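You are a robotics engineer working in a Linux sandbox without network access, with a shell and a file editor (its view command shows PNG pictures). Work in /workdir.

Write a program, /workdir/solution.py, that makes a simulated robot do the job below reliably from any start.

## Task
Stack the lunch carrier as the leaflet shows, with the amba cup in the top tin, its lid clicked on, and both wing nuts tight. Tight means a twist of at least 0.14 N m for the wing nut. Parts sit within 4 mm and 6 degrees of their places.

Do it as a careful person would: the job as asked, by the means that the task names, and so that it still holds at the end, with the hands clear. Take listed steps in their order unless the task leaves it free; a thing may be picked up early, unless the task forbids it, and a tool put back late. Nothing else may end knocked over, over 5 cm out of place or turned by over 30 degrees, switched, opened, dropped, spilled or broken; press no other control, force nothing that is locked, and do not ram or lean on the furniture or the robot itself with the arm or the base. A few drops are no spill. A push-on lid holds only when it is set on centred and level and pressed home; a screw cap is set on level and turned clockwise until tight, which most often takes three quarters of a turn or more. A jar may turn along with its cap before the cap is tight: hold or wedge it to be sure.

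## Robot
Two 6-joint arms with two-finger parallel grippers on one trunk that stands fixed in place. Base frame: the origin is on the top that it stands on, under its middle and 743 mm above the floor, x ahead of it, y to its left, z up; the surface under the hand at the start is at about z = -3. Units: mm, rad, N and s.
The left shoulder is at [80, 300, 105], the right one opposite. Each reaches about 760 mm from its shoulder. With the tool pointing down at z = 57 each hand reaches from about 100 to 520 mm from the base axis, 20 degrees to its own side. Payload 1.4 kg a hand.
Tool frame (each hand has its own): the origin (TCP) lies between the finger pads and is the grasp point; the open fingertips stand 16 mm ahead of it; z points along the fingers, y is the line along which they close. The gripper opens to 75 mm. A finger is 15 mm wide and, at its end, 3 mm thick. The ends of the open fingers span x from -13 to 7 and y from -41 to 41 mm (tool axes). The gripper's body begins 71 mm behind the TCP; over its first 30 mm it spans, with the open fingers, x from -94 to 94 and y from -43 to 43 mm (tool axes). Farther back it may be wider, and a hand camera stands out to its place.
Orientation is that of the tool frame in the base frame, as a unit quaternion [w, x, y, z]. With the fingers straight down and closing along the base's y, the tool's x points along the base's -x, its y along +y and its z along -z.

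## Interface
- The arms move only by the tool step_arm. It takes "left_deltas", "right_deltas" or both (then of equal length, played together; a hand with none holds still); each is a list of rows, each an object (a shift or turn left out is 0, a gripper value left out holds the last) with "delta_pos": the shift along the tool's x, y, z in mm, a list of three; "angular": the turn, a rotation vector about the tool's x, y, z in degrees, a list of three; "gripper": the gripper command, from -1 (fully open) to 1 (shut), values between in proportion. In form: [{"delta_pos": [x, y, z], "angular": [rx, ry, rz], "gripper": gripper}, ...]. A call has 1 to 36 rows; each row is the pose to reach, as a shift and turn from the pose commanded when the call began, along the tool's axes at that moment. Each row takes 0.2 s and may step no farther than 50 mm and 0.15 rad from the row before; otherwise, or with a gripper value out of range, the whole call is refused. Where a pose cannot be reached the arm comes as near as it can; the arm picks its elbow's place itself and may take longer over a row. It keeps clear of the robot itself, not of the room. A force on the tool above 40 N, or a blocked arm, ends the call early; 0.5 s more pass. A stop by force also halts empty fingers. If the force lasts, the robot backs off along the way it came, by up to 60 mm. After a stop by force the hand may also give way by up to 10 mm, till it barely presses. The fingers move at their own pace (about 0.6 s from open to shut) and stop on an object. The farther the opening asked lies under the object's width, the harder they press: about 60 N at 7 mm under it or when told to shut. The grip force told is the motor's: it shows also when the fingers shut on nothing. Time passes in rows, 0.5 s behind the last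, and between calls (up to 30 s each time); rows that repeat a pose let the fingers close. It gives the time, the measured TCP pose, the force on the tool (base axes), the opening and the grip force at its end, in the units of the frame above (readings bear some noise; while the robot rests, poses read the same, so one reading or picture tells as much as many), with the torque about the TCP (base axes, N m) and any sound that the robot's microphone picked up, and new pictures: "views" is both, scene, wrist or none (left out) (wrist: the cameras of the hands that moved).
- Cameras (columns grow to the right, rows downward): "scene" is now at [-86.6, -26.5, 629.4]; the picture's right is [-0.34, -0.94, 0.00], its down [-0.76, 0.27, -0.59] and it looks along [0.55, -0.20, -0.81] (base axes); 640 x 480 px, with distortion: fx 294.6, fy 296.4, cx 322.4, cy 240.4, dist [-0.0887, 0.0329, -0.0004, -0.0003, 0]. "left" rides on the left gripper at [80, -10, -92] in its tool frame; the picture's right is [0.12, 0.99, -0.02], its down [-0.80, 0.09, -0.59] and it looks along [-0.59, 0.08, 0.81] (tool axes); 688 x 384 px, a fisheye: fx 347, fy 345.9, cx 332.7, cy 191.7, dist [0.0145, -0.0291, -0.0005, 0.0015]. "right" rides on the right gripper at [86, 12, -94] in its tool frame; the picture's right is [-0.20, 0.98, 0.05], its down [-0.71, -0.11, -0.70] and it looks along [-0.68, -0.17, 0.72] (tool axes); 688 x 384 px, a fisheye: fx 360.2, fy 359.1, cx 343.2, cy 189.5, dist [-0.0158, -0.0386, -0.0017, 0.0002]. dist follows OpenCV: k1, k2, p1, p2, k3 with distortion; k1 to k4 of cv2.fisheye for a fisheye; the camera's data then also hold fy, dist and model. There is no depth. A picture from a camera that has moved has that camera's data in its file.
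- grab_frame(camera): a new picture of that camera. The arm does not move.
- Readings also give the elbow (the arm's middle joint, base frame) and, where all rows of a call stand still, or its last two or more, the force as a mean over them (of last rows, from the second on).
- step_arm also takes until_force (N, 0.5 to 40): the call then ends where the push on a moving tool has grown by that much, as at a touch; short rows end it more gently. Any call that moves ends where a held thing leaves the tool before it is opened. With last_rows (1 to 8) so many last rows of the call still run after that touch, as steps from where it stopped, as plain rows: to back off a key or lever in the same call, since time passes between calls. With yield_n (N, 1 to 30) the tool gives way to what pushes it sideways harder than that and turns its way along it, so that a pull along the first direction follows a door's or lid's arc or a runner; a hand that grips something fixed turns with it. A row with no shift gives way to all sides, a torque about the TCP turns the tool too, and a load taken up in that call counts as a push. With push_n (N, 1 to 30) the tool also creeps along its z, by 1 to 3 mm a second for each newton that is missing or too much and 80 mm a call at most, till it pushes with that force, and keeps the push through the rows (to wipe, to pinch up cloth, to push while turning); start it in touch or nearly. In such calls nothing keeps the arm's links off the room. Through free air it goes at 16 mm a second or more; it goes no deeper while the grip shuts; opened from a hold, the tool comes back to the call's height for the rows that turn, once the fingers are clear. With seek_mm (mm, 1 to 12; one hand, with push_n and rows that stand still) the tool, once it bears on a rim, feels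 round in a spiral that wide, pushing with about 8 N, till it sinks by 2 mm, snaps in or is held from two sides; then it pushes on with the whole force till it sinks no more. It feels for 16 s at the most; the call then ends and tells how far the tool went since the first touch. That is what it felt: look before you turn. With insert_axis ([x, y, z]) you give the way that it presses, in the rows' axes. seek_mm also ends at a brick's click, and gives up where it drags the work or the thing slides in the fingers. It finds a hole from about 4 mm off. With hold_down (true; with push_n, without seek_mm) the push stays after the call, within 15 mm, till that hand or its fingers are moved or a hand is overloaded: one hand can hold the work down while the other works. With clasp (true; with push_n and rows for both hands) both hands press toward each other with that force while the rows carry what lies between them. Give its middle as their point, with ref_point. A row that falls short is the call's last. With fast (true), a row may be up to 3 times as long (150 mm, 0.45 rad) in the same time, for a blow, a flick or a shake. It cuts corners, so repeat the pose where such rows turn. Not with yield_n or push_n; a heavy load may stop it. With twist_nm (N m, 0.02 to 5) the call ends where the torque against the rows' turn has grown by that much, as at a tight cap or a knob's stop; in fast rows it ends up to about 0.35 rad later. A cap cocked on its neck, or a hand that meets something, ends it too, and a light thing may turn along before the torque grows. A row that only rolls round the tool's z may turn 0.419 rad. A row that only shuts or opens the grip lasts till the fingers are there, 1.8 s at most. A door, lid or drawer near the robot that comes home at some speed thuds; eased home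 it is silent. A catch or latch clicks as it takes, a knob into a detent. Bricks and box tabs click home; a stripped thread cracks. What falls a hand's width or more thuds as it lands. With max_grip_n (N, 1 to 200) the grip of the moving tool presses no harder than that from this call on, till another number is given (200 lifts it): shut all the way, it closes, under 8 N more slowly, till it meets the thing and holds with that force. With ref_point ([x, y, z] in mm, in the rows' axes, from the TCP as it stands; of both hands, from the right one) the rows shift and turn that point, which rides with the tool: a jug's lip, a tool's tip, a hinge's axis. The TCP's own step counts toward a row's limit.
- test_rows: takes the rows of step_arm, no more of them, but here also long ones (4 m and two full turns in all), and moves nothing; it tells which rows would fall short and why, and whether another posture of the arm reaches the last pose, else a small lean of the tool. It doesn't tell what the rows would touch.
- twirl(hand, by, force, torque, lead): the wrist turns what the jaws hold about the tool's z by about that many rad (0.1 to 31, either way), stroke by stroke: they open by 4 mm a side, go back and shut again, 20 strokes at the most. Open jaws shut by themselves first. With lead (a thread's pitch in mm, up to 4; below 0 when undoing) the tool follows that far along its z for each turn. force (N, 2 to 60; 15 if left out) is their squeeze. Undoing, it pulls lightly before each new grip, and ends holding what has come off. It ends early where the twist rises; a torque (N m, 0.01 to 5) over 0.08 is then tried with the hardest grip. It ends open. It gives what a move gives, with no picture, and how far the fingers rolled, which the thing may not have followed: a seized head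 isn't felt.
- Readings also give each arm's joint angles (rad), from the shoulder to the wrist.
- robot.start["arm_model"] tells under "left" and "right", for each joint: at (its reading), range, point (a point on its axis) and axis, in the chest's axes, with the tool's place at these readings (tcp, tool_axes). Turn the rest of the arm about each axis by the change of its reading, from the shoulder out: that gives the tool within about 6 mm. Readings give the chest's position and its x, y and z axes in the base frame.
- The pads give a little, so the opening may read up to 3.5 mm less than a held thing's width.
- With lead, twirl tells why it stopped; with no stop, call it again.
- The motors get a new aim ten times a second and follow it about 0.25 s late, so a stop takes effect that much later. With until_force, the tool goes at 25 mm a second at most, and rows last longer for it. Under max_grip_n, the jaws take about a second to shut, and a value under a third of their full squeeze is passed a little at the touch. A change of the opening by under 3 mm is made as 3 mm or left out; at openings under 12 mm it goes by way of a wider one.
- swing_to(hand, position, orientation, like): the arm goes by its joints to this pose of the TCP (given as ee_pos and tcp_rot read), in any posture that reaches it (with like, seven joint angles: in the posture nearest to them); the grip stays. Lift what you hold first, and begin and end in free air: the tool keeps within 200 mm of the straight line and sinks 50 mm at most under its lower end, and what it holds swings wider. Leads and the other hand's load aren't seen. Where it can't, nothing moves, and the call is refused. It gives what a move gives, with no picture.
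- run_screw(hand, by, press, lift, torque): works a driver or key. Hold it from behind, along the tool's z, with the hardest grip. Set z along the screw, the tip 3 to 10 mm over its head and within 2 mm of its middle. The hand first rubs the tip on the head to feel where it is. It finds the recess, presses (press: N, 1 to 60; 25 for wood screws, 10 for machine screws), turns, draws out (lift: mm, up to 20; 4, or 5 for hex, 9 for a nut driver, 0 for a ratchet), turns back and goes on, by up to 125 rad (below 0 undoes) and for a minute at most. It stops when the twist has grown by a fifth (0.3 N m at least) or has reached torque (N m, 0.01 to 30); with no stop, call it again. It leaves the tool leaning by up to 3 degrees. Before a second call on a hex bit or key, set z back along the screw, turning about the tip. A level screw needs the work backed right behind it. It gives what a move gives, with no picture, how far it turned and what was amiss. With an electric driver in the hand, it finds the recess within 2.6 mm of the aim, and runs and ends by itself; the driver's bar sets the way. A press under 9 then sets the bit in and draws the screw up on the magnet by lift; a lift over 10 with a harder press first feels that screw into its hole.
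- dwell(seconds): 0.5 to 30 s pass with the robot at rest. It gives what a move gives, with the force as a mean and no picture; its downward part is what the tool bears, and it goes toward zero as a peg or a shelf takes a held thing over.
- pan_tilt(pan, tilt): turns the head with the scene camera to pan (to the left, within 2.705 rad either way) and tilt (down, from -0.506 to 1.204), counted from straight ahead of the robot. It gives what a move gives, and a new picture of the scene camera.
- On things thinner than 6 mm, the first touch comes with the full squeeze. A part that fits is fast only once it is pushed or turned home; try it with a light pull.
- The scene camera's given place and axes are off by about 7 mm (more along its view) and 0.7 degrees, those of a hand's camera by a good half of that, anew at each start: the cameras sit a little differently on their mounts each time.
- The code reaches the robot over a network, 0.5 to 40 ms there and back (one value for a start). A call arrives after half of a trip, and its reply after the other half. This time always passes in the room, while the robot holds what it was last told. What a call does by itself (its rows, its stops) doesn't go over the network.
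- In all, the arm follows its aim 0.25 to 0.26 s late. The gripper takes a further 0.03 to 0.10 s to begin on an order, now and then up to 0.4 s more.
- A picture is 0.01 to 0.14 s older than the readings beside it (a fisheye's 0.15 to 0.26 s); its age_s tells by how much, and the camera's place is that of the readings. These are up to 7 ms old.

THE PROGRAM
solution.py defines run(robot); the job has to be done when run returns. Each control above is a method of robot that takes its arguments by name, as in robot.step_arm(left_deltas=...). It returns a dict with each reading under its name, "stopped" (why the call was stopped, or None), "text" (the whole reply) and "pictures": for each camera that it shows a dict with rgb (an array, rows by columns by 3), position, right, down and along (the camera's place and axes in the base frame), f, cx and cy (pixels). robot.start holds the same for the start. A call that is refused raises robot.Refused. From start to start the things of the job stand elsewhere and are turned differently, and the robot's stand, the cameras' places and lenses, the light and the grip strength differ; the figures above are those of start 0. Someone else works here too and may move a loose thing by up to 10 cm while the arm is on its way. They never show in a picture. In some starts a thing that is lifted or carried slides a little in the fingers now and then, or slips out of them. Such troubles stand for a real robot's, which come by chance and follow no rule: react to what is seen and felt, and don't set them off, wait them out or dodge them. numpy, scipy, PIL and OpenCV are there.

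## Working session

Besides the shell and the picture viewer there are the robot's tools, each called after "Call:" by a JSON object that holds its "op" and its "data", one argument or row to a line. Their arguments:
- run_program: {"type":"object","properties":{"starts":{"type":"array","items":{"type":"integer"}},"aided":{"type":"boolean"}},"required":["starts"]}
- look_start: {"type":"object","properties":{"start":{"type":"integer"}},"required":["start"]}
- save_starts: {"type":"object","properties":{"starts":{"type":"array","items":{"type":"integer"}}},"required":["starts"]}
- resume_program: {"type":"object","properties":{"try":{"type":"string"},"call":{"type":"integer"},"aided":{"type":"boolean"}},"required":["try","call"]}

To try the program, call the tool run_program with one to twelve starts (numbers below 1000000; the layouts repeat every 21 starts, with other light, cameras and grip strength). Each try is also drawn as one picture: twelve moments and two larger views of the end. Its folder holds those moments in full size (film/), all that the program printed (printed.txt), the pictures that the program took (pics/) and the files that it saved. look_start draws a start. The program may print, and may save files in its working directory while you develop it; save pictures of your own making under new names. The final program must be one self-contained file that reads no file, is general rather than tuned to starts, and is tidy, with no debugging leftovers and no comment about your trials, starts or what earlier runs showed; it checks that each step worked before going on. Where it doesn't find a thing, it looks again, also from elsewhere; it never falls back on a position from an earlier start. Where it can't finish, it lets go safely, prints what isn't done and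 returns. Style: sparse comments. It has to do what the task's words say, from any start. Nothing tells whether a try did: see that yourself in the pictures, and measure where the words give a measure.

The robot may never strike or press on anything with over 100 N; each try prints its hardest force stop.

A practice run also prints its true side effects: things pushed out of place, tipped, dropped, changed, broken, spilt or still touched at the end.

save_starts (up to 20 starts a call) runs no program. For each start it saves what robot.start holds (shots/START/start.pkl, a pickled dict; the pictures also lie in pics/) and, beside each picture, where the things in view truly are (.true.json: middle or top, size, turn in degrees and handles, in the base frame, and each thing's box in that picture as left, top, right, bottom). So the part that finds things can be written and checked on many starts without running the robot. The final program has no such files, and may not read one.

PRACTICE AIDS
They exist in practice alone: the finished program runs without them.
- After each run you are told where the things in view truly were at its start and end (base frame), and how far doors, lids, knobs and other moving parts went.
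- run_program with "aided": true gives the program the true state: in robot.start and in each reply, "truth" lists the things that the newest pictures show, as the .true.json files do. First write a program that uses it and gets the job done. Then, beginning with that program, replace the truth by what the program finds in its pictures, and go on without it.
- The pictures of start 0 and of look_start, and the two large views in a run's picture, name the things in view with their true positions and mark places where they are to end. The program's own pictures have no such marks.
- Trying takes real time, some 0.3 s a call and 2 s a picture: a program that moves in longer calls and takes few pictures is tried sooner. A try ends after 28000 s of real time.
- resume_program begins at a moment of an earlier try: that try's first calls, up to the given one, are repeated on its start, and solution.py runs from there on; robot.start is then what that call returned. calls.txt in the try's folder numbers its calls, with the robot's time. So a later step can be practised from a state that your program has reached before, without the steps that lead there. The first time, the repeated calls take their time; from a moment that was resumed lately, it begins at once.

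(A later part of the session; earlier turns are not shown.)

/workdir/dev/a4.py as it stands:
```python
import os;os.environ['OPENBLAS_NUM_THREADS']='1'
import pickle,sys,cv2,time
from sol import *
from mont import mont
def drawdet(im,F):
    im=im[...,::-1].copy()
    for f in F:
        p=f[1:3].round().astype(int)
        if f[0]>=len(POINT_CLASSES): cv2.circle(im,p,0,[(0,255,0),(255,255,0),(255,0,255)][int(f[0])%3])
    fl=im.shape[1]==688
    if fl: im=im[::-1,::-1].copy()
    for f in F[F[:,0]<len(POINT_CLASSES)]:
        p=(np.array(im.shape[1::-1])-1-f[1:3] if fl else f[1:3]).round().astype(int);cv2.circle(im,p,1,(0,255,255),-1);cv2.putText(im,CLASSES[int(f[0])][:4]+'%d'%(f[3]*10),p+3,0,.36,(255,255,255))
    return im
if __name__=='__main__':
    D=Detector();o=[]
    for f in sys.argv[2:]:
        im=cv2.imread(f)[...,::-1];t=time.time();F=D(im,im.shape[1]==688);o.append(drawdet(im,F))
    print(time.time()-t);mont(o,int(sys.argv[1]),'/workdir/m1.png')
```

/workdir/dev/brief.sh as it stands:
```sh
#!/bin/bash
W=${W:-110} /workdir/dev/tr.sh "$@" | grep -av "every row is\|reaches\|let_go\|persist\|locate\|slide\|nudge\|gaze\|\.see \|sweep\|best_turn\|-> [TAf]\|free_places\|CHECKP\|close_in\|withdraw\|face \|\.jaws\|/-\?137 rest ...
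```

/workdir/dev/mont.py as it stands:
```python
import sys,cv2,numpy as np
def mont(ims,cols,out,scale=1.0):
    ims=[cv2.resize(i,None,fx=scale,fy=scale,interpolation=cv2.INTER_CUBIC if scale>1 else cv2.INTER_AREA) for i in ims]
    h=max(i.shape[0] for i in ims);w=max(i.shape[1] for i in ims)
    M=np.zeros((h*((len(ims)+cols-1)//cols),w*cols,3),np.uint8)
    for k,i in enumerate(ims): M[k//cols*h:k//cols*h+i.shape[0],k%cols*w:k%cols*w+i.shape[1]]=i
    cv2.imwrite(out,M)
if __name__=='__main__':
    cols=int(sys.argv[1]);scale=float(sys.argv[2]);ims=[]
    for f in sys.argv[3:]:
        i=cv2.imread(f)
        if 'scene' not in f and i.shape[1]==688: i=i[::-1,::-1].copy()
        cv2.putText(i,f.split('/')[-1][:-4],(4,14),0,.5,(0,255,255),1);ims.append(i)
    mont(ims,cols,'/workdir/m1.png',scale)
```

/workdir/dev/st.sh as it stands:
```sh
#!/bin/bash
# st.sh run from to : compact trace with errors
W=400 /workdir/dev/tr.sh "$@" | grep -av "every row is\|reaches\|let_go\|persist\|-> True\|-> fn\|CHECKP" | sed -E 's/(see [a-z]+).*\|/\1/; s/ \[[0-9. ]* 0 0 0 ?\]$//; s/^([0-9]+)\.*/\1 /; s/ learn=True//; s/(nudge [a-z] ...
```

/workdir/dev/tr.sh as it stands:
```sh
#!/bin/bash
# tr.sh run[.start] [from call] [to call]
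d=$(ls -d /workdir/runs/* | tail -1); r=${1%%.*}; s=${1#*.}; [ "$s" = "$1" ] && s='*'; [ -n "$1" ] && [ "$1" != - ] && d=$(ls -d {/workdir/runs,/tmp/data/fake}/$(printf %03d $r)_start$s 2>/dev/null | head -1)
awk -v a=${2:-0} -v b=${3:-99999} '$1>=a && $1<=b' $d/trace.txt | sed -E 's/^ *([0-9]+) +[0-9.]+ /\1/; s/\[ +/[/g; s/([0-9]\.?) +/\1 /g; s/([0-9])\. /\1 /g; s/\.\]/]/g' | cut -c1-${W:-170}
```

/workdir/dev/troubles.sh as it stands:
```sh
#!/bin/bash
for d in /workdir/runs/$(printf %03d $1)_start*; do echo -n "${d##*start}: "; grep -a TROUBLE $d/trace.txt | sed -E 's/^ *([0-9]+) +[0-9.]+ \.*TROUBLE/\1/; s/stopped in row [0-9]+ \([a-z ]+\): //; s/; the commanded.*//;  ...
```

Call:
{"op": "run_program", "data": {
  "starts": [86,87,89,90,91,92,101,102],
  "aided": true
}}

```text
start 86: the program ran to its end; ended at 2923 s after 1987 calls; force stops 0; side effects: none; picture: runs/032_start86/film.png
truly, at the start (base frame, mm): carrier frame middle [363.0, 53.0, 94.0], turned 138.0 degrees; red stew tin middle [666.0, 464.0, 13.0], turned -147.0 degrees; green dolma tin middle [371.0, 286.0, 13.0], turned 178.0 degrees; blue rice tin middle [353.0, -160.0, 13.0], turned -134.0 degrees; cream salad tin middle [543.0, 234.0, 13.0], turned -139.0 degrees; amba cup middle [263.0, 115.0, 4.0], turned -59.0 degrees; steel carrier lid middle [233.0, -93.0, 6.0], turned -77.0 degrees; carrier handle middle [411.0, 455.0, 16.0], turned -135.0 degrees; yellow cup lid middle [192.0, 51.0, -4.0], turned 117.0 degrees; wing nut middle [48.0, -71.0, -2.0], turned 77.0 degrees; wing nut middle [196.0, -190.0, -2.0], turned -59.0 degrees; peg block middle [281.0, -349.0, 2.0], turned -127.0 degrees; lunch carrier leaflet middle [579.0, -110.0, 127.0],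 turned -120.0 degrees
truly, at the end (base frame, mm): carrier frame middle [363.0, 26.0, 94.0], turned 93.0 degrees; red stew tin middle [362.0, 26.0, 19.0], turned 93.0 degrees; green dolma tin middle [364.0, 27.0, 58.0], turned 93.0 degrees; blue rice tin middle [363.0, 27.0, 96.0], turned -86.0 degrees; cream salad tin middle [362.0, 27.0, 135.0], turned 93.0 degrees; steel carrier lid middle [362.0, 27.0, 165.0], turned -91.0 degrees; carrier handle middle [363.0, 27.0, 202.0], turned -86.0 degrees; wing nut middle [367.0, -36.0, 193.0], turned 151.0 degrees; wing nut middle [360.0, 89.0, 193.0], turned 158.0 degrees; peg block middle [281.0, -349.0, 2.0], turned -127.0 degrees
survey92 red fr121 re610!!!!!!! gr677 bl742 cr801 cu843 ca919 li962 ha1014 nu1088 nu1487 se1570 se1981 calls 1987 cpu 273 real 5284

start 87: the program ran to its end; ended at 2106 s after 1648 calls; force stops 0; side effects: none; picture: runs/032_start87/film.png
truly, at the start (base frame, mm): carrier frame middle [440.0, -236.0, 98.0], turned -106.0 degrees; red stew tin middle [460.0, -409.0, 13.0], turned 99.0 degrees; green dolma tin middle [384.0, -39.0, 13.0], turned -110.0 degrees; blue rice tin middle [472.0, 162.0, 13.0], turned 23.0 degrees; cream salad tin middle [138.0, 70.0, 13.0], turned -75.0 degrees; amba cup middle [347.0, -517.0, 4.0], turned 157.0 degrees; steel carrier lid middle [250.0, -122.0, 6.0], turned -96.0 degrees; carrier handle middle [244.0, -325.0, 16.0], turned 107.0 degrees; yellow cup lid middle [655.0, -697.0, -4.0], turned 33.0 degrees; wing nut middle [622.0, -646.0, -3.0], turned 176.0 degrees; wing nut middle [625.0, -437.0, -3.0], turned 27.0 degrees; peg block middle [504.0, -576.0, 12.0], turned -53.0 degrees
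truly, at the end (base frame, mm): carrier frame middle [311.0, 76.0, 98.0], turned -88.0 degrees; red stew tin middle [311.0, 76.0, 19.0], turned -87.0 degrees; green dolma tin middle [312.0, 77.0, 60.0], turned -88.0 degrees; blue rice tin middle [311.0, 76.0, 101.0], turned 93.0 degrees; cream salad tin middle [311.0, 76.0, 141.0], turned -88.0 degrees; steel carrier lid middle [312.0, 77.0, 172.0], turned -44.0 degrees; carrier handle middle [310.0, 76.0, 212.0], turned 92.0 degrees; wing nut middle [313.0, 10.0, 202.0], turned -26.0 degrees; wing nut middle [309.0, 142.0, 202.0], turned -34.0 degrees; peg block middle [504.0, -576.0, 12.0], turned -53.0 degrees
survey24 fr50 re139 gr230 bl302 cr372! cu414 ca539 li584 ha654 nu755 nu1122 se1236!! se1642 calls 1648 cpu 226 real 4728

start 89: the program ran to its end; ended at 1938 s after 1477 calls; force stops 0; side effects: none; picture: runs/032_start89/film.png
truly, at the start (base frame, mm): carrier frame middle [409.0, 74.0, 101.0], turned 157.0 degrees; red stew tin middle [209.0, 331.0, 16.0], turned -90.0 degrees; green dolma tin middle [404.0, -112.0, 16.0], turned 85.0 degrees; blue rice tin middle [212.0, 165.0, 16.0], turned 27.0 degrees; cream salad tin middle [384.0, 457.0, 16.0], turned -68.0 degrees; amba cup middle [546.0, -292.0, 7.0], turned 160.0 degrees; steel carrier lid middle [450.0, 240.0, 8.0], turned -126.0 degrees; carrier handle middle [546.0, 439.0, 19.0], turned -155.0 degrees; yellow cup lid middle [377.0, -378.0, -2.0], turned -106.0 degrees; wing nut middle [281.0, -230.0, 0.0], turned 149.0 degrees; wing nut middle [546.0, -192.0, 0.0], turned 106.0 degrees; peg block middle [478.0, -265.0, 15.0], turned -113.0 degrees; lunch carrier leaflet middle [626.0, 66.0, 126.0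], turned -87.0 degrees
truly, at the end (base frame, mm): carrier frame middle [317.0, 6.0, 101.0], turned 84.0 degrees; red stew tin middle [318.0, 6.0, 22.0], turned 85.0 degrees; green dolma tin middle [317.0, 7.0, 63.0], turned 85.0 degrees; blue rice tin middle [317.0, 6.0, 103.0], turned 85.0 degrees; cream salad tin middle [317.0, 6.0, 144.0], turned -95.0 degrees; steel carrier lid middle [318.0, 7.0, 175.0], turned -177.0 degrees; carrier handle middle [317.0, 6.0, 214.0], turned 85.0 degrees; wing nut middle [324.0, 72.0, 205.0], turned 88.0 degrees; wing nut middle [311.0, -59.0, 205.0], turned 95.0 degrees; peg block middle [478.0, -265.0, 15.0], turned -113.0 degrees
survey24 fr52 re131 gr215! bl281 cr339 cu383 ca441 li480 ha532 nu611 nu1006 se1078 se1471 calls 1477 cpu 185 real 4603

start 90: the program ran to its end; ended at 935 s after 672 calls; force stops 0; side effects: none; picture: runs/032_start90/film.png
truly, at the start (base frame, mm): carrier frame middle [284.0, 301.0, 94.0], turned 162.0 degrees; red stew tin middle [419.0, 96.0, 12.0], turned -89.0 degrees; green dolma tin middle [183.0, 516.0, 12.0], turned -126.0 degrees; blue rice tin middle [421.0, 759.0, 12.0], turned -166.0 degrees; cream salad tin middle [408.0, 503.0, 12.0], turned -103.0 degrees; amba cup middle [101.0, -155.0, 3.0], turned 60.0 degrees; steel carrier lid middle [169.0, 713.0, 5.0], turned 174.0 degrees; carrier handle middle [145.0, 65.0, 14.0], turned 166.0 degrees; yellow cup lid middle [289.0, -226.0, -5.0], turned -63.0 degrees; wing nut middle [356.0, -45.0, -3.0], turned -118.0 degrees; wing nut middle [422.0, -182.0, -3.0], turned 79.0 degrees; lunch carrier leaflet middle [630.0, 357.0, 120.0], turned -88.0 degrees; peg block middle [474.0, -73.0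, 11.0], turned -63.0 degrees
truly, at the end (base frame, mm): carrier frame middle [268.0, -32.0, 94.0], turned 88.0 degrees; red stew tin middle [269.0, -32.0, 18.0], turned -93.0 degrees; green dolma tin middle [269.0, -32.0, 57.0], turned 87.0 degrees; blue rice tin middle [269.0, -32.0, 97.0], turned 88.0 degrees; cream salad tin middle [268.0, -31.0, 136.0], turned 88.0 degrees; steel carrier lid middle [269.0, -30.0, 166.0], turned -68.0 degrees; carrier handle middle [268.0, -31.0, 204.0], turned -92.0 degrees; wing nut middle [342.0, -45.0, -3.0], turned 148.0 degrees; wing nut middle [422.0, -182.0, -3.0], turned 79.0 degrees; peg block middle [474.0, -73.0, 11.0], turned -63.0 degrees; lunch carrier leaflet middle [630.0, 357.0, 120.0], turned -88.0 degrees
survey24 fr57 re124 gr191 bl254 cr312 cu354 ca434! li481 ha535   File "/workdir/dev/sol.py", line 1447, in stage
  File "/workdir/dev/h.py", line 56, in g
  File "/workdir/dev/sol.py", line 1435, in drag
sol.Lost: the nut is not to be seen
calls 672 cpu 179 real 1272

start 91: the program ran to its end; ended at 2101 s after 1642 calls; force stops 0; side effects: none; picture: runs/032_start91/film.png
truly, at the start (base frame, mm): carrier frame middle [239.0, 311.0, 105.0], turned 67.0 degrees; red stew tin middle [358.0, 150.0, 20.0], turned -56.0 degrees; green dolma tin middle [2.0, 449.0, 20.0], turned 161.0 degrees; blue rice tin middle [-19.0, 650.0, 20.0], turned 64.0 degrees; cream salad tin middle [286.0, 557.0, 20.0], turned -65.0 degrees; amba cup middle [137.0, -65.0, 10.0], turned -21.0 degrees; steel carrier lid middle [67.0, 143.0, 12.0], turned -79.0 degrees; carrier handle middle [175.0, 791.0, 22.0], turned 124.0 degrees; yellow cup lid middle [260.0, -189.0, 2.0], turned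 158.0 degrees; wing nut middle [268.0, 169.0, 3.0], turned 19.0 degrees; wing nut middle [276.0, -11.0, 3.0], turned 64.0 degrees; lunch carrier leaflet middle [547.0, 337.0, 134.0], turned -80.0 degrees; peg block middle [398.0, -93.0, 19.0], turned -55.0 degrees; myrtle sprig middle [445.0, -702.0, 92.0], turned -79.0 degrees
truly, at the end (base frame, mm): carrier frame middle [268.0, 40.0, 105.0], turned 84.0 degrees; red stew tin middle [268.0, 41.0, 25.0], turned -95.0 degrees; green dolma tin middle [267.0, 40.0, 67.0], turned -96.0 degrees; blue rice tin middle [268.0, 41.0, 108.0], turned -95.0 degrees; cream salad tin middle [268.0, 41.0, 149.0], turned -95.0 degrees; steel carrier lid middle [267.0, 40.0, 181.0], turned 175.0 degrees; carrier handle middle [269.0, 41.0, 221.0], turned 84.0 degrees; wing nut middle [261.0, -26.0, 211.0], turned -63.0 degrees; wing nut middle [275.0, 107.0, 211.0], turned -125.0 degrees; myrtle sprig middle [445.0, -702.0, 92.0], turned -79.0 degrees; red candle middle [298.0, -729.0, 49.0], turned -79.0 degrees; red candle middle [308.0, -779.0, 49.0], turned -79.0 degrees; lunch carrier leaflet middle [547.0, 337.0, 134.0], turned -80.0 degrees; myrtle sprig middle [460.0, -775.0, 92.0], turned -79.0 degrees; candle block middle [313.0, -805.0, 11.0], turned -79.0 degrees; yellow candle middle [318.0, -830.0, 49.0], turned -79.0 degrees
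survey24 fr78 re182 gr254 bl317 cr374 cu419 ca492 li531 ha586! nu673 nu1107 se1199 se1636 calls 1642 cpu 232 real 4924

start 92: the program ran to its end; ended at 2358 s after 1720 calls; force stops 0; side effects: none; picture: runs/032_start92/film.png
truly, at the start (base frame, mm): carrier frame middle [299.0, 106.0, 104.0], turned 175.0 degrees; red stew tin middle [536.0, 420.0, 17.0], turned -177.0 degrees; green dolma tin middle [321.0, 482.0, 17.0], turned 10.0 degrees; blue rice tin middle [211.0, -155.0, 17.0], turned -29.0 degrees; cream salad tin middle [413.0, 240.0, 17.0], turned -78.0 degrees; amba cup middle [95.0, 139.0, 8.0], turned -54.0 degrees; steel carrier lid middle [240.0, 290.0, 9.0], turned -140.0 degrees; carrier handle middle [207.0, -457.0, 20.0], turned -118.0 degrees; yellow cup lid middle [584.0, -271.0, -1.0], turned -20.0 degrees; wing nut middle [594.0, -274.0, 10.0], turned -80.0 degrees; wing nut middle [324.0, -255.0, 1.0], turned -158.0 degrees; peg block middle [355.0, -363.0, 16.0], turned -109.0 degrees; lunch carrier leaflet middle [610.0, 55.0, 134.0], turned -93.0 degrees
truly, at the end (base frame, mm): carrier frame middle [323.0, 20.0, 104.0], turned 100.0 degrees; red stew tin middle [323.0, 20.0, 23.0], turned 101.0 degrees; green dolma tin middle [324.0, 20.0, 65.0], turned -80.0 degrees; blue rice tin middle [323.0, 19.0, 106.0], turned -79.0 degrees; cream salad tin middle [323.0, 19.0, 148.0], turned -80.0 degrees; steel carrier lid middle [324.0, 19.0, 179.0], turned 128.0 degrees; carrier handle middle [323.0, 19.0, 219.0], turned -80.0 degrees; wing nut middle [312.0, 86.0, 210.0], turned 36.0 degrees; wing nut middle [335.0, -47.0, 210.0], turned 76.0 degrees; peg block middle [355.0, -363.0, 16.0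], turned -109.0 degrees
survey24 fr54 re123 gr195 bl276 cr332 cu388! ca672!!! li722 ha776 nu835 nu1247 se1305 se1714 calls 1720 cpu 226 real 4963

start 101: the program ran to its end; ended at 1957 s after 1554 calls; force stops 0; side effects: none; picture: runs/032_start101/film.png
truly, at the start (base frame, mm): carrier frame middle [412.0, -134.0, 103.0], turned -5.0 degrees; red stew tin middle [392.0, 98.0, 19.0], turned -28.0 degrees; green dolma tin middle [195.0, -8.0, 19.0], turned -98.0 degrees; blue rice tin middle [455.0, 280.0, 19.0], turned 76.0 degrees; cream salad tin middle [455.0, -333.0, 19.0], turned -126.0 degrees; amba cup middle [307.0, -595.0, 10.0], turned -158.0 degrees; steel carrier lid middle [271.0, 203.0, 12.0], turned -107.0 degrees; carrier handle middle [238.0, -362.0, 22.0], turned 62.0 degrees; yellow cup lid middle [674.0, -505.0, 2.0], turned -111.0 degrees; wing nut middle [384.0, -618.0, 4.0], turned -74.0 degrees; wing nut middle [406.0, -549.0, 4.0], turned -129.0 degrees; peg block middle [472.0, -475.0, 8.0], turned -37.0 degrees; lunch carrier leaflet middle [663.0, -197.0, 121.0], turned -90.0 degrees
truly, at the end (base frame, mm): carrier frame middle [336.0, -42.0, 103.0], turned 90.0 degrees; red stew tin middle [336.0, -43.0, 25.0], turned -90.0 degrees; green dolma tin middle [336.0, -43.0, 65.0], turned -89.0 degrees; blue rice tin middle [336.0, -43.0, 105.0], turned 91.0 degrees; cream salad tin middle [336.0, -43.0, 145.0], turned -89.0 degrees; steel carrier lid middle [335.0, -42.0, 176.0], turned -137.0 degrees; carrier handle middle [336.0, -43.0, 214.0], turned 90.0 degrees; wing nut middle [336.0, 23.0, 205.0], turned -119.0 degrees; wing nut middle [336.0, -107.0, 205.0], turned -31.0 degrees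; peg block middle [472.0, -475.0, 8.0], turned -37.0 degrees
survey24 fr52 re155 gr232 bl293 cr354 cu397 ca478 li523 ha600 nu674 nu1080 se1154 se1548 calls 1554 cpu 201 real 4618

start 102: the program ran to its end; ended at 1335 s after 946 calls; force stops 0; side effects: none; picture: runs/032_start102/film.png
truly, at the start (base frame, mm): carrier frame middle [379.0, -228.0, 112.0], turned -107.0 degrees; red stew tin middle [441.0, 173.0, 23.0], turned -149.0 degrees; green dolma tin middle [415.0, -15.0, 23.0], turned -32.0 degrees; blue rice tin middle [131.0, 121.0, 23.0], turned 107.0 degrees; cream salad tin middle [192.0, -61.0, 23.0], turned 132.0 degrees; amba cup middle [154.0, -652.0, 13.0], turned -72.0 degrees; steel carrier lid middle [203.0, -498.0, 15.0], turned 169.0 degrees; carrier handle middle [414.0, -480.0, 26.0], turned 104.0 degrees; yellow cup lid middle [298.0, -619.0, 4.0], turned 39.0 degrees; wing nut middle [544.0, -589.0, 6.0], turned -69.0 degrees; wing nut middle [505.0, -666.0, 6.0], turned 79.0 degrees; peg block middle [425.0, -653.0, 22.0], turned -106.0 degrees
truly, at the end (base frame, mm): carrier frame middle [252.0, 34.0, 112.0], turned -124.0 degrees; red stew tin middle [253.0, 34.0, 29.0], turned -124.0 degrees; green dolma tin middle [252.0, 34.0, 72.0], turned -124.0 degrees; blue rice tin middle [252.0, 35.0, 115.0], turned 56.0 degrees; cream salad tin middle [251.0, 35.0, 158.0], turned 56.0 degrees; steel carrier lid middle [251.0, 35.0, 191.0], turned -163.0 degrees; carrier handle middle [252.0, 33.0, 232.0], turned 57.0 degrees; wing nut middle [317.0, -330.0, 6.0], turned 27.0 degrees; wing nut middle [346.0, -279.0, 6.0], turned -177.0 degrees; lunch carrier leaflet middle [636.0, -199.0,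 132.0], turned -84.0 degrees; peg block middle [425.0, -653.0, 22.0], turned -106.0 degrees
survey24 fr79 re191 gr258 bl320 cr379 cu423 ca659!!!!!!! li705 ha787   File "/workdir/dev/sol.py", line 1465, in take
  File "/workdir/dev/h.py", line 56, in g
  File "/workdir/dev/sol.py", line 1323, in pick
sol.Trouble: the fingers missed the nut
calls 946 cpu 268 real 1725
```

```bash
cd /workdir/dev; ./troubles.sh 32 22
```

```text
101: 
102: 98 out of reach;443 second nut is not to be seen;468 fingers missed second nut;479 second nut is not to be seen;494 second nut is not to be seen;509 second nut is not to be seen;536 fingers missed second nut;559 fingers missed second nut;614 no place to look from;796 nut is not to be seen;811 out of reach;822 nut is not to be seen;837 nut is not to be seen;862 fingers missed nut;873 nut moved;894 fingers missed nut;946 fingers missed nut;
86: 55 no place to look from;92 red is nowhere to be seen;153 no place to look from;188 arm was blocked (forearm on something outside);191 red is nowhere to be seen;227 no place to look from;264 red is nowhere to be seen;300 no place to look from;337 red is nowhere to be seen;373 no place to look from;410 red is nowhere to be seen;446 no place to look from;481 arm was blocked (forearm on something outside);484 red is nowhere to be seen;520 no place to look from;
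87: 314 left arm fell short;1126 second nut is out of reach;1138 second nut is out of reach;
89: 144 fingers missed green;
90: 361 cap moved;551 nut is out of reach;567 nut is out of reach;599 fingers missed nut;609 nut is out of reach;625 nut is out of reach;641 nut is out of reach;655 nut is out of reach;672 nut is not to be seen;
91: 447 no free way for left arm;447 no place to look from;578 handle does not sit in its place;
92: 344 left arm fell short;450 no place to look from;462 second nut is nowhere to be seen;504 no place to look from;521 no place to look from;533 second nut is nowhere to be seen;560 fingers missed second nut;
```

```bash
cd /workdir/dev; cat view.py; ./brief.sh 32.86 0 60 | cut -c1-1800; grep -a "JUMP red" ../runs/032_start86/trace.txt | head -20 | sed 's/  */ /g; s/\.\.*JUMP//' | tr '\n' ';'
```

```text
"""view.py RUN COLS MODE(m model,d detections,- none; z = zoom on centre) calls..."""
from logs import *
from mont import mont
from a4 import drawdet
Z=shots(sys.argv[1]);mode=sys.argv[3];D=Detector();o=[]
want=[]
for a in sys.argv[4:]:
    if ':' in a: a=[int(x) for x in a.split(':')];want+=[s for s in Z if a[0]<=s['n']<=a[1]][::a[2] if len(a)>2 else 1]
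    else: want+=[min(Z,key=lambda s:abs(s['n']-int(a)))]
for s in want:
    p=dec(s['pic']);im=p['rgb'].copy();L=Lens(p);fl=s['cam']!='scene';V=inv(s['camera']);z=2 if 'z' in mode else 1
    im=drawdet(im,D(im,fl) if 'd' in mode else np.zeros((0,5)));im=cv2.resize(im,None,fx=z,fy=z,interpolation=cv2.INTER_CUBIC)
    im=(255*(im/255)**.75).astype(np.uint8)
    def px(P):
        u=L.pixel(P);return (((L.size-1-u if fl else u)+.5)*z-.5)
    if 'm' in mode:
        for n,T in s['poses'].items():
            if n in SIDE: g=s['reply'][n+'_finger_gap'];M=np.array([(1,k*(g/2+1.3),15.5) for k in(1,-1)]);lines=[]
            else: M=np.array([q for _,q in PARTS[n].marks])*s['scale'];lines=PARTS[n].lines
            P=apply(V@T,M)
            for u in px(P[L.shows(P)]): cv2.circle(im,(u*16).astype(int),32,(0,0,255),1,cv2.LINE_AA,4)
            for _,l in lines:
                P=apply(V@T,l[::2]*s['scale'])
                for u in px(P[L.shows(P)]): cv2.circle(im,(u*16).astype(int),6,(0,255,0),-1,cv2.LINE_AA,4)
    if z>1:
        H,W=p['rgb'].shape[:2];c=np.array([W,H]);foc=os.environ.get('F');foc=foc or next((n for n,q in s['parent'].items() if q in SIDE),s['cam'] if fl else None)
        if foc in s['poses']: c=px(apply(V@s['poses'][foc],[0,0,10.]))
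        x,y=np.clip(c-[W/2,H/2],0,[W,H]).astype(int);im=im[y:y+H,x:x+W]
        if 'c' in mode: im=im[:,(W-344)//2:(W+344)//2]
    im=np.ascontiguousarray(im);cv2.putText(im,'%d %s'%(s['n'],s['cam']),(4,16),0,.55,(0,255,255));o.append(im)
mont(o,int(sys.argv[2]),'/workdir/m1.png')
0 survey;1 JUMP frame [370.9 66.1];1 JUMP blue [358.9 -150.9];1 JUMP cup [266.9 122.6];1 JUMP cap [197.3 60 ];1 JUMP lid [237.5 -88.1];1 JUMP nut [51.3 -60.9];1 JUMP second nut [203.2 -178.4];1 JUMP block [340.4 -327.9];2 JUMP green [371.5 295 ];2 JUMP cream [542.6 242.1];2 JUMP handle [414.1 455.1];3 JUMP block [281.9 -340 ];4 anchor left;6 anchor right;8 travel left T[320 300 290]/180;10 travel right T[320 -300 290]/180;16 travel left T[250 480 230]/-137;18 travel right T[250 -480 230]/137;24 search red;29 inspect [300 0 -10.3] 280;29 go_and_see right [300 0 -10.3] 280 (0.75,1.45);29 travel right T[297 -109 127]/-137 75;31 inspect [320 100 -10] 280;32 go_and_see left [320 100 -10] 280 (0.75,1.45);32 travel left T[294 208 105]/-179 75;34 inspect [320 -100 -9.2] 280;35 go_and_see right [320 -100 -9.2] 280 (0.75,1.45);35 travel right T[276 -209 106]/166 75;37 inspect [130 -100 -9] 280;37 go_and_see right [130 -100 -9] 280 (0.75,1.45);37 travel right T[140 -100 154]/-172 75;39 inspect [130 100 -9.4] 280;40 go_and_see left [130 100 -9.4] 280 (0.75,1.45);40 travel left T[183 223 90]/157 75;42 inspect [510 100 -9.4] 280;42 go_and_see left [510 100 -9.4] 280 (0.75,1.45);42 travel left T[440 173 123]/-174 75;44 inspect [510 -100 -9.1] 280;45 go_and_see right [510 -100 -9.1] 280 (0.75,1.45);45 travel right T[423 -128 143]/171 75;47 inspect [320 -300 -9.3] 280;47 go_and_see right [320 -300 -9.3] 280 (0.75,1.45);47 travel right T[292 -249 150]/148 75;49 inspect [320 300 -9.3] 280;50 go_and_see left [320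 300 -9.3] 280 (0.75,1.45);50 travel left T[229 353 108]/-163 75;52 inspect [130 300 -9.2] 280;52 go_and_see left [130 300 -9.2] 280 (0.75,1.45);52 travel left T[253 395 60]/-39 75;54 inspect [130 -300 -9.2] 280;55 go_and_see right [130 -300 -9.2] 280 (0.75,1.45);55 TROUBLE no plac
 537 1105.0  red [666.7 461.6];
```

```bash
cd /workdir/dev; grep -a -A4 "inspect \[ *510\. *[35]00" ../runs/032_start86/trace.txt | grep -a "see left" | grep -av go_and | head -3 | cut -c1-100; python3 view.py 032.86 2 d 3 23 61 75
```

```text
  60  114.5 ...see left green:2.5 cream:3.4 handl:3.1 | 
  72  134.2 ...see left handl:1.5 | 
 158  305.9 ....see left green:2.5 cream:3.9 handl:2.7 | frame[ 0.1  0.7 -0.4 -0.4]
```

View /workdir/m1.png

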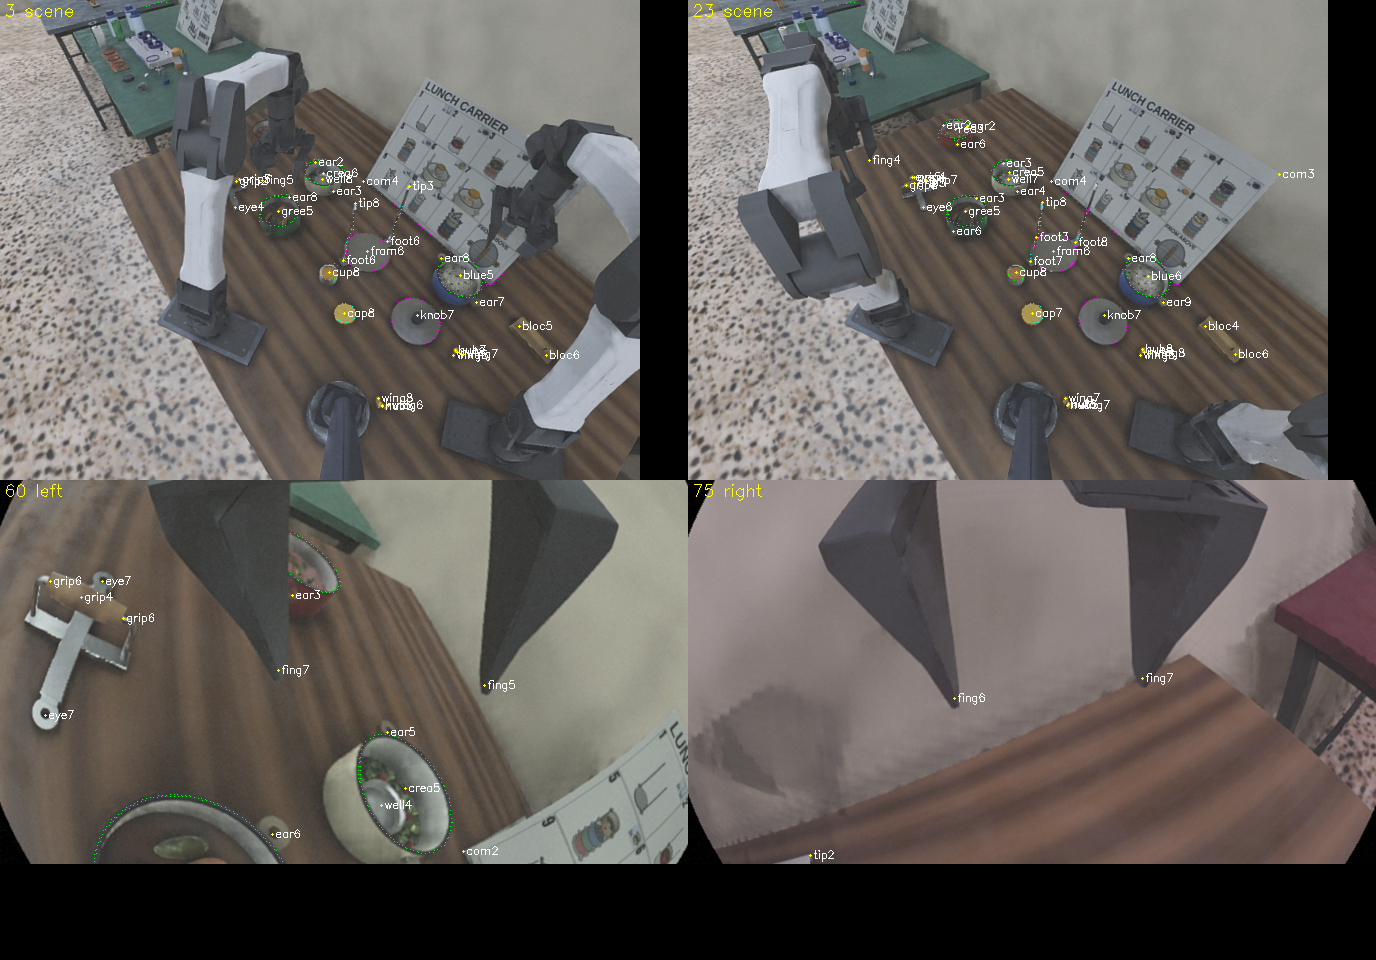

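```bash
cd /workdir/dev; sed -n 1,16p ../src/2_vision.py; grep -n -A42 "def __call__" ../src/2_vision.py; ./brief.sh 32.86 186 189; ./brief.sh 32.86 479 482; grep -n "sig\|heat" train.py | head -20
```

```text
# Cameras and the detector

TINS = ("red", "green", "blue", "cream")
POINT_CLASSES = TINS + ("ear", "tip", "foot", "frame", "knob", "eye", "gripend", "grip", "cup", "cap", "well",
                        "nut", "wing", "hub", "finger", "block", "corner")
CLASSES = POINT_CLASSES + ("rim", "rod", "plate", "cuprim", "capedge", "board")


class Lens:
    def __init__(self, picture):
        self.focal = np.array([picture["f"], picture["fy"]])
        self.centre = np.array([picture["cx"], picture["cy"]])
        self.dist = picture["dist"]
        self.fisheye = picture["model"] == "fisheye"
        self.size = np.array(picture["rgb"].shape[1::-1])

96:    def __call__(self, rgb, upside_down):
97-        """Rows of class, column, row, score and spread in pixels."""
98-        features = self.features(rgb[::-1, ::-1] if upside_down else rgb)
99-        heat = 1 / (1 + np.exp(-np.clip(self.dense(features, self.layers[-2]), -20, 20)))
100-        row, column, kind = np.nonzero(heat > 0.15)
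101-        if not len(row):
102-            return np.zeros((0, 5))
103-        vote = self.dense(features[row, column], self.layers[-1]).reshape(len(row), -1, 3)[np.arange(len(row)), kind]
104-        pixel = np.c_[column, row] * 4 + 1.5 + 3 * vote[:, :2]
105-        if upside_down:
106-            pixel = np.array(rgb.shape[1::-1]) - 1 - pixel
107-        score, spread = heat[row, column, kind], np.exp(vote[:, 2])
108-        votes = np.c_[kind, pixel, score, spread]
109-        on_curve = kind >= len(POINT_CLASSES)
110-        found = [*votes[on_curve & (score > 0.5) & (norm(vote[:, :2]) < 0.6)]]
111-        free, family = ~on_curve, np.maximum(kind, len(TINS) - 1)
112-        peaks = np.nonzero(free & (score > 0.25) & (score == maximum_filter(heat, (3, 3, 1))[row, column, kind]))[0]
113-        for i in peaks[np.argsort(-score[peaks])]:
114-            if free[i]:
115-                near = free & (family == family[i]) & (norm(pixel - pixel[i]) < 2.5 + 1.5 * spread[i])
116-                centre = np.average(pixel[near], 0, (score[near] / spread[near]) ** 2)
117-                found.append([kind[i], *centre, score[i], spread[i]])
118-                free &= ~near
119-        return np.reshape(found, (-1, 5))
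120-
186 ! step_arm stopped in row 18 (right hand): the arm was blocked (forearm on something outside); the co;186 anchor left;187 ! swing_to  hardest press of base, trunk or arm so far: 43 N | stops so far: 1;187 anchor right;188 ! swing_to  hardest press of base, trunk or arm so far: 43 N | stops so far: 1;188 TROUBLE stopped in row 18 (right hand): the arm was blocked (forearm on something outside); the comma;188 inspect [510 700 -8] 280;189 ! step_arm  hardest press of base, trunk or arm so far: 43 N | stops so far: 1;189 go_and_see left [510 700 -8] 280 (0.75,1.45);189 travel left T[423 580 95]/128 75;
479 ! step_arm stopped in row 18 (right hand): the arm was blocked (forearm on something outside); the co;479 anchor left;480 ! swing_to  hardest press of base, trunk or arm so far: 43 N | stops so far: 2;480 anchor right;481 ! swing_to  hardest press of base, trunk or arm so far: 43 N | stops so far: 2;481 TROUBLE stopped in row 18 (right hand): the arm was blocked (forearm on something outside); the comma;481 inspect [510 700 -8] 280;482 ! step_arm  hardest press of base, trunk or arm so far: 43 N | stops so far: 2;482 go_and_see left [510 700 -8] 280 (0.75,1.45);482 travel left T[452 545 101]/149 75;
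90:            if MH or nm not in('heat','off'): ad[:-1]=ns(.93*M[nm][:-1]+.07*D[nm][:-1])*(.2*max(w.shape)**.5)
91:            w[:-1]*=1-lr*(WD if nm not in("heat","off","h") else WD/5);ad[-1]*=2 if BN else .5;ad*=HL if nm in('heat','off','h') else 1;w-=F4(lr)*ad
93:        if i==0 and time.time()>last+EVERY: last=time.time();np.save('/workdir/nets/'+name+'_ema',ema);print('%.2f step %d heat %.3f curve %.3f pt %.2f cv %.2f'%(x,step,*(acc[::2]/acc[1::2])),flush=True);acc[:]=0;np.save('/workdir/nets/'+name+'_raw',flat);np.save('/workdir/nets/'+name,net.folded() if BN else flat)
```

```bash
cd /workdir/dev; grep -a DONE ../runs/032_start102/trace.txt | cut -c1-150 | sed 's/  */ /g' | head -4; ./st.sh 32.102 423 470 | cut -c1-3800
```

```text
 79 127.6 DONE standing the frame within reach [([304.0, 66.0, 112.0], -134.0, 0)] [([304.0, 66.0, 112.0], -134.0, 0)]
 191 274.0 DONE fitting the red [([253.0, 34.0, 29.0], -124.0, 0)] [([252.0, 34.0, 112.0], -124.0, 0)]
 258 341.9 DONE fitting the green [([252.0, 34.0, 72.0], -124.0, 0)] [([252.0, 34.0, 112.0], -124.0, 0)]
 320 401.3 DONE fitting the blue [([252.0, 35.0, 115.0], 56.0, 0)] [([252.0, 34.0, 112.0], -124.0, 0)]
423 see L frame[-0.2 -3 -1.2 -0.4] cup[0 -2.4 -0.5 0 ];423 sits cup;423 DONE fitting the cup [([251.0, 36.0, 155.0], 64.0, 0)] [([252.0, 34.0, 112.0], -124.0,;423 locate cap None;423 face [299.6 -625.3 -2.7];423 gaze -1.04 0.7;424 see scene frame[-0.2 -3.2 -1.2 -0.4] cap[1.6 -6.3 -1.9 0 ];424 confirm cap;424 inspect [299.6 -625.3 -2.7] 200;424 travel L T[250 480 230]/-137 rest=1;425 go_and_see R [299.6 -625.3 -2.7] 200 (0.75,1.45);425 travel R T[336 -625 79]/-171 75;427 JUMP nut [435.6 -626.7];427 see R frame[-0.1 -3.1 -1.2 -0.4] cap[1.5 -4.9 -1.9 0 ];427 close_cup;427 stack cap;427 clear_cap;427 fetch_away second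 nut;427 locate second nut None;427 face [313.2 -614.6 6.1];427 gaze -0.898 0.754;428 JUMP nut [546.2 -592.4];428 see scene frame[-0 -3 -1.2 -0.2] cap[1.4 -5.1 -1.9 0 ];428 confirm second nut;428 inspect [313.1 -614.6 6 ] 200;428 go_and_see R [313.1 -614.6 6 ] 200 (0.75,1.45);428 travel R T[318 -633 94]/-172 75;430 JUMP nut [497.1 -669.6];430 JUMP second nut [422.5 -693 ];430 see R frame[-0 -3 -1.2 -0.2] cap[1.3 -5.4 -1.9 0 ];430 inspect [418.6 -689.7 4.9] 260;430 go_and_see R [418.6 -689.7 4.9] 260 (0.75,1.45);430 travel R T[371 -627 113]/170 75;432 see R frame[-0 -3 -1.2 -0.2] cap[1.3 -5.2 -1.9 0 ];432 search second nut;432 travel R T[250 -480 230]/137 rest=1;433 sweep [-1.1 -0.5 0.2 0.8 1.5];433 gaze -1.15 0.95;434 JUMP second nut [543.3 -590.5];434 see scene frame[0.2 -3 -1.2 -0.2] cap[1.2 -5.3 -1.9 0 ];434 gaze -0.497 0.95;435 see scene frame[0.1 -3.2 -1.3 -0.1] cap[1.2 -5.2 -1.9 0 ];435 gaze 0.153 0.95;436 see scene frame[0.1 -3.3 -1.3 -0.1] cap[1.1 -5.3 -1.8 0 ];436 gaze 0.803 0.95;437 see scene frame[0 -3.3 -1.3 0 ] cap[1.2 -5.3 -1.8 0 ];437 gaze 1.45 0.95;438 see scene frame[0 -3.3 -1.3 0.1] cap[1.2 -5.3 -1.8 0 ];438 inspect [543.6 -585.4 -1.4] 200;438 go_and_see R [543.6 -585.4 -1.4] 200 (0.75,1.45);438 travel R T[503 -576 77]/109 75;440 JUMP second nut [545.8 -590.7];440 see R frame[0 -3.3 -1.3 0.1] cap[1 -5.2 -1.7 0 ];440 stage second nut {};440 free_places second nut (300,-294) 2000;440  -> A(2000, 4, 4);440 shift second nut A(80, 4, 4) A(80,);440 pick second nut R T[0 9 24]/-90;441 travel R T[503 -607 47]/-159 48.5;443 see R frame[0 -3.3 -1.3 0.1];443 TROUBLE the second nut is not to be seen;443 recover;443 travel R T[250 -480 230]/137 rest=1;444 sweep;444 gaze -1.15 0.95;445 see scene frame[0.1 -3.3 -1.3 0.1];445 gaze -0.4 0.95;446 see scene frame[0 -3.3 -1.3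 0.1] cap[0.9 -5.3 -1.7 0 ];446 gaze 0.4 0.95;447 see scene frame[-0 -3.4 -1.3 0.1];447 gaze 1.15 0.95;448 see scene frame[-0 -3.3 -1.3 0.2];448 locate second nut the second nut is not to be seen;448 search second nut;448 sweep [-1.3 -0.6 0 0.7 1.3];448 gaze -1.28 0.95;449 JUMP second nut [543.4 -588 ];449 see scene frame[0 -3.3 -1.3 0.2];449 gaze -0.626 0.95;450 see scene frame[-0 -3.3 -1.3 0.2];450 gaze 0.0239 0.95;451 see scene frame[-0 -3.3 -1.3 0.2] cap[0.9 -5.3 -1.6 0 ];451 gaze 0.674 0.95;452 see scene frame[-0.1 -3.3 -1.3 0.3];452 gaze 1.32 0.95;453 see scene frame[0 -3.3 -1.3 0.3];453 inspect [546.6 -583.2 -1.4] 200;453 go_and_see R [546.6 -583.2 -1.4] 200 (0.75,1.45);453 travel R T[528 -568 86]/105 75;455 see R frame[0 -3.3 -1.3 0.3] cap[0.9 -5.2 -1.6 0 ];455 stage second nut {};455 free_places second nut (300,-293) 2000;455  -> A(2000, 4, 4);455 shift second nut A(80, 4, 4) A(80,);455 pick second nut R T[-7 10 10]/-143;456 travel R T[529 -561 51]/116 48.5;458 see R frame[0.1 -3.3 -1.3 0.3] cap[0.9 -5.3 -1.6 0 ];458 slide R T[533 -572 32]/108;460 see R frame[0.1 -3.3 -1.3 0.3] cap[0.9 -5.4 -1.7 0 ];460 slide R T[535 -577 23]/109;462 see R frame[0.1 -3.3 -1.3 0.3] cap[0.9 -5.4 -1.7 0 ];462 close_in R fn (right);462 slide R T[538 -582 14]/109 5;464 see R frame[0.1 -3.3 -1.3 0.3] cap[0.9 -5.4 -1.7 0 ];464 nudge R [0.4 -1.9 -3.1 0 -0 -0 ];466 see 
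```

```bash
cd /workdir/dev; python3 view.py 032.102 2 md 430 440 443 455 460 466; ./st.sh 32.102 56 100 | tr ';' '\n' | grep -av "gaze\|slide\|nudge\|-> " | cut -c1-62 | tr '\n' ';'
```

```text
56 see R frame[43.2 -40.4 -14.3 55.9];58 see R frame[44.1 -40.6 -14.3 55.5];58 close_in R fn (right);60 see R frame[44.2 -40.6 -14.3 55.4];62 see R frame[44.1 -40.5 -14.3 55.4];64 see R frame[44.1 -40.6 -14.3 55.4];66 see R frame[44.1 -40.6 -14.3 55.4];66 jaws R 0 max_grip_n=200;68 see R frame[44.1 -40.6 -14.2 55.4] green[0.4 -3.2 -0.7 -1.4;68 withdraw R [0 0 1] 40;70 see R frame[20.4 -24.7 -0.4 57.3] green[0.4 -2.9 -0.1 -1 ];70 set_down green R T[427 -172 -1]/101;70 best_turn green R T[427 -172 -1]/101 A(2, 4, 4) (0,25);70 travel R T[461 -128 76]/135;72 see R frame[20.6 -24.7 -0.3 57.3] green[-0.5 -4.1 0.1 -0.3];74 see R frame[20.6 -24.7 -0.3 57.3] green[-0 -4.2 -1.7 -1 ];75 release green R table;76 jaws R 21.1;77 withdraw R [0 0 1];79 see R frame[20.4 -24.7 -0.6 57.3];79 DONE standing the frame within reach [([304.0, 66.0, 112.0];79 locate red None;79 face [440.7 169.1 -0.8];80 JUMP frame [302 62.4];80 see scene frame[-1.6 -3.8 -0.6 1.1] red[-0.5 -3.9 -0.4 0 ];80 stack red;80 take red {};80 pick red L T[-44 35 51]/57;80 travel R T[250 -480 230]/137 rest=1;82 travel L T[386 202 87]/88 25;84 see L frame[-1.9 -3.9 -0.7 -0.3] red[-2.6 -3.4 -0.6 -0.2];86 see L frame[-2.1 -3.8 -0.6 -0.4] red[-3 -3.1 -0.5 0 ];88 see L frame[-2.1 -3.7 -0.6 -0.5] red[-3.1 -3.1 -0.4 -0.2];88 close_in L fn (left);90 see L frame[-2 -3.6 -0.6 -0.5] red[-3.2 -2.8 -0.4 -0.2];90 jaws L 0 max_grip_n=200;92 see L frame[-2 -3.6 -0.7 -0.6] red[-3.7 -2.4 -0.3 0.5];92 withdraw L [0 0 1] 40;94 see L frame[-2.1 -3.2 -0.7 -0.4] red[-3.5 -0.6 0 0.5];94 face [301.9 62.3 5.1];95 see scene frame[-1.9 -3.4 -0.6 -0.3] red[-2.8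 -1.5 -0.1 1.7;95 insert red L;95 present red L;95 best_turn red L T[302 62 5]/-134 A(2, 4, 4) (0,94.3,209);95 travel L T[247 58 266]/100;97 JUMP frame [251.8 30.3];97 JUMP cream [173.5 -82.5];97 see scene frame[-0.2 -4.3 -5.3 1.3] red[-2.7 -3.7 -2.8 0.4];98 see L frame[-2.2 -4.4 -1.7 0.4] red[-0.7 -3.6 -2.5 0.5];98 travel L T[303 44 265]/-65;98 TROUBLE out of reach;98 recover;98 put_aside red L;98 free_places red [306.3 65.7] 300;98 set_down red L T[382 112 -1]/136;98 best_turn red L T[382 112 -1]/136 A(2, 4, 4) (0,25);98 travel L T[386 57 76]/-167;100 see L frame[-1.5 -4.5 -1.9 -0.3] red[-1.3 -2.2 0.2 0.7];;
```

View /workdir/m1.png

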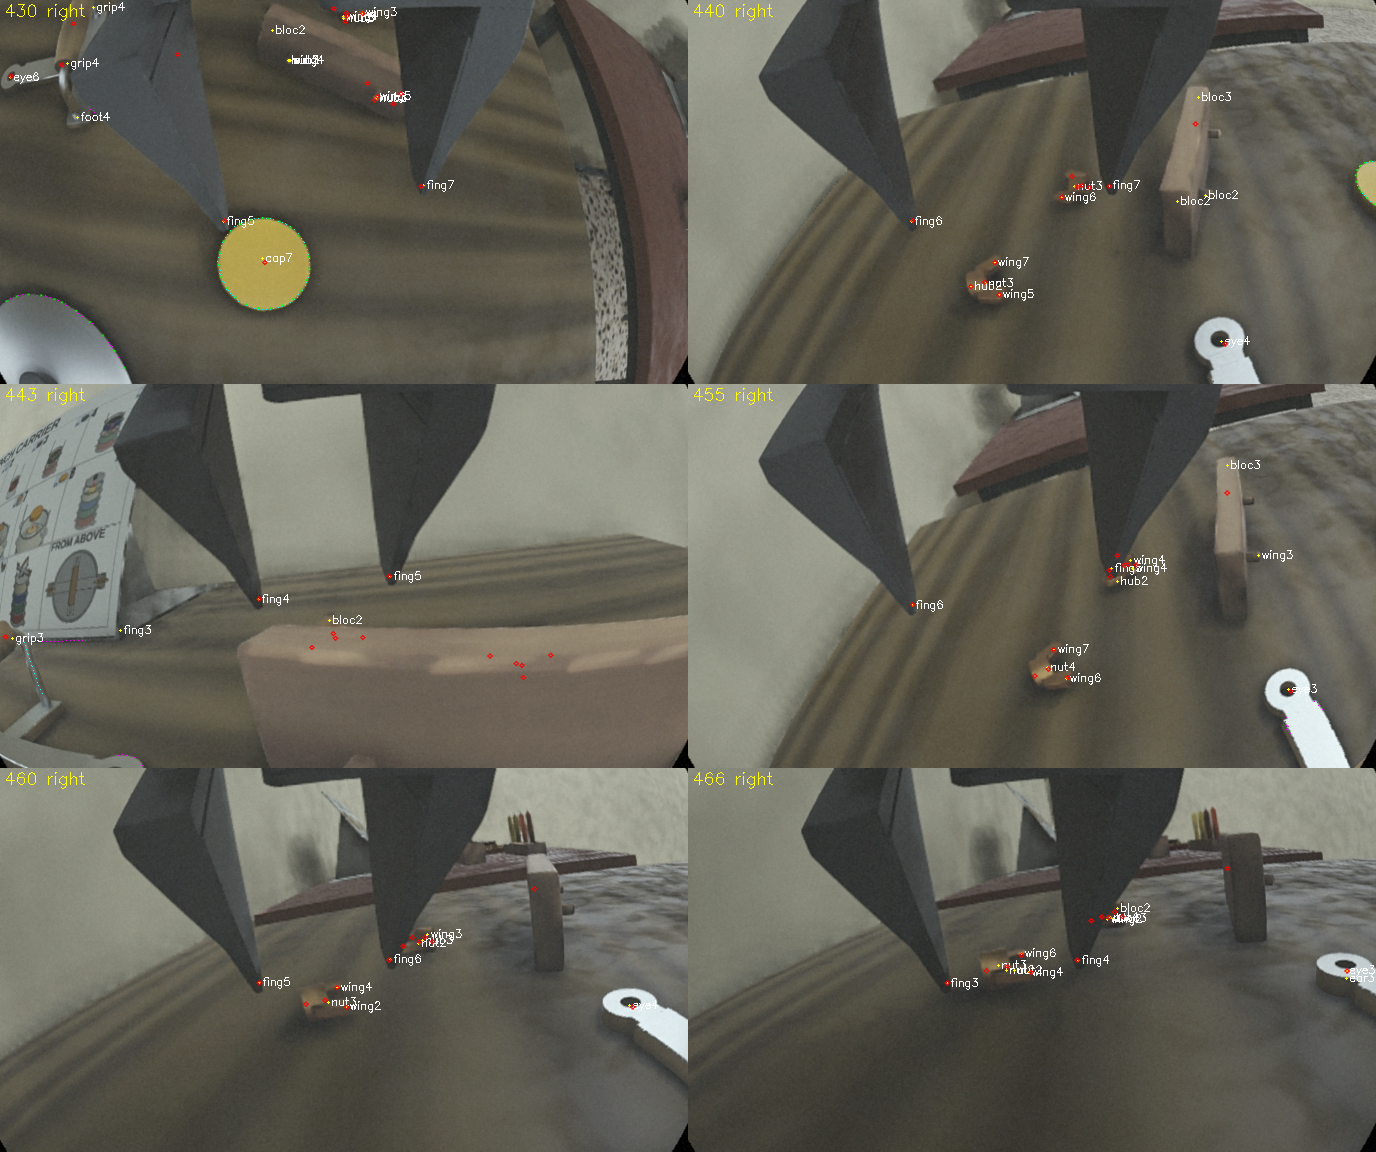

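```bash
cd /workdir/dev; ./st.sh 32.102 40 56 | tr ';' '\n' | grep -av "gaze\|nudge\|-> " | cut -c1-62 | tr '\n' ';'; python3 view.py 032.102 3 m 44 48 50 54 95 97; ./st.sh 32.102 466 468; grep -a -B2 "fingers missed" ../runs/032_start{102,89,90,92}/trace.txt | grep -a -A0 -- "->" | wc -l;  grep -a -B4 "fingers missed" ../runs/032_start{102,89,90,92}/trace.txt | grep -a -- "->" | awk '{printf "%s:%s ", $2,$NF}'
```

```text
41 see R frame[1.6 -2.2 0.3 -2 ];41 set_down frame R T[292 40 -1]/89;41 best_turn frame R T[292 40 -1]/89 A(2, 4, 4) (0,25);41 travel R T[287 109 112]/179;43 see R frame[1.2 -1.7 0.1 -1.8];43 slide R T[288 108 97]/178 mm=10;45 see R frame[2.3 -1.4 0.2 -2.3];45 slide R T[288 108 85]/-176 mm=4;46 release frame R table;47 jaws R 35.7;48 withdraw R [-0.9 -0.1 0.4];48 slide R T[261 105 138]/-176;50 see R frame[26.4 -41.4 -15.5 73.3];50 fetch_away green;50 locate green None;50 face [416 -19.1 -0.8];51 see scene frame[26.4 -41.4 -15.5 73.4];51 stage green {};51 free_places green (300,-9.56) 2000;51 shift green A(80, 4, 4) A(80,);51 pick green R T[35 -43 52]/34;52 travel R T[389 35 91]/-177 25.1;54 see R frame[31.5 -38.4 -14.5 61.6];54 slide R T[401 36 70]/-177;56 see R frame[43.2 -40.4 -14.3 55.9];56 slide R T[406 37 60]/-177;;466 see R frame[0.1 -3.3 -1.3 0.3] cap[0.9 -5.4 -1.7 0 ];466 jaws R 0 max_grip_n=40;467  -> 9.6;467 jaws R 48.6;468  -> 48.5;468 TROUBLE the fingers missed the second nut;468 recover;468 travel R T[250 -480 230]/137 rest=1;
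17
467:9.6 468:48.5 535:9.6 536:48.5 558:9.6 559:48.5 861:9.6 862:48.5 893:9.6 894:48.5 945:0 946:48.5 143:0 144:24.8 598:6.5 599:45.6 559:0 560:47.9 
```

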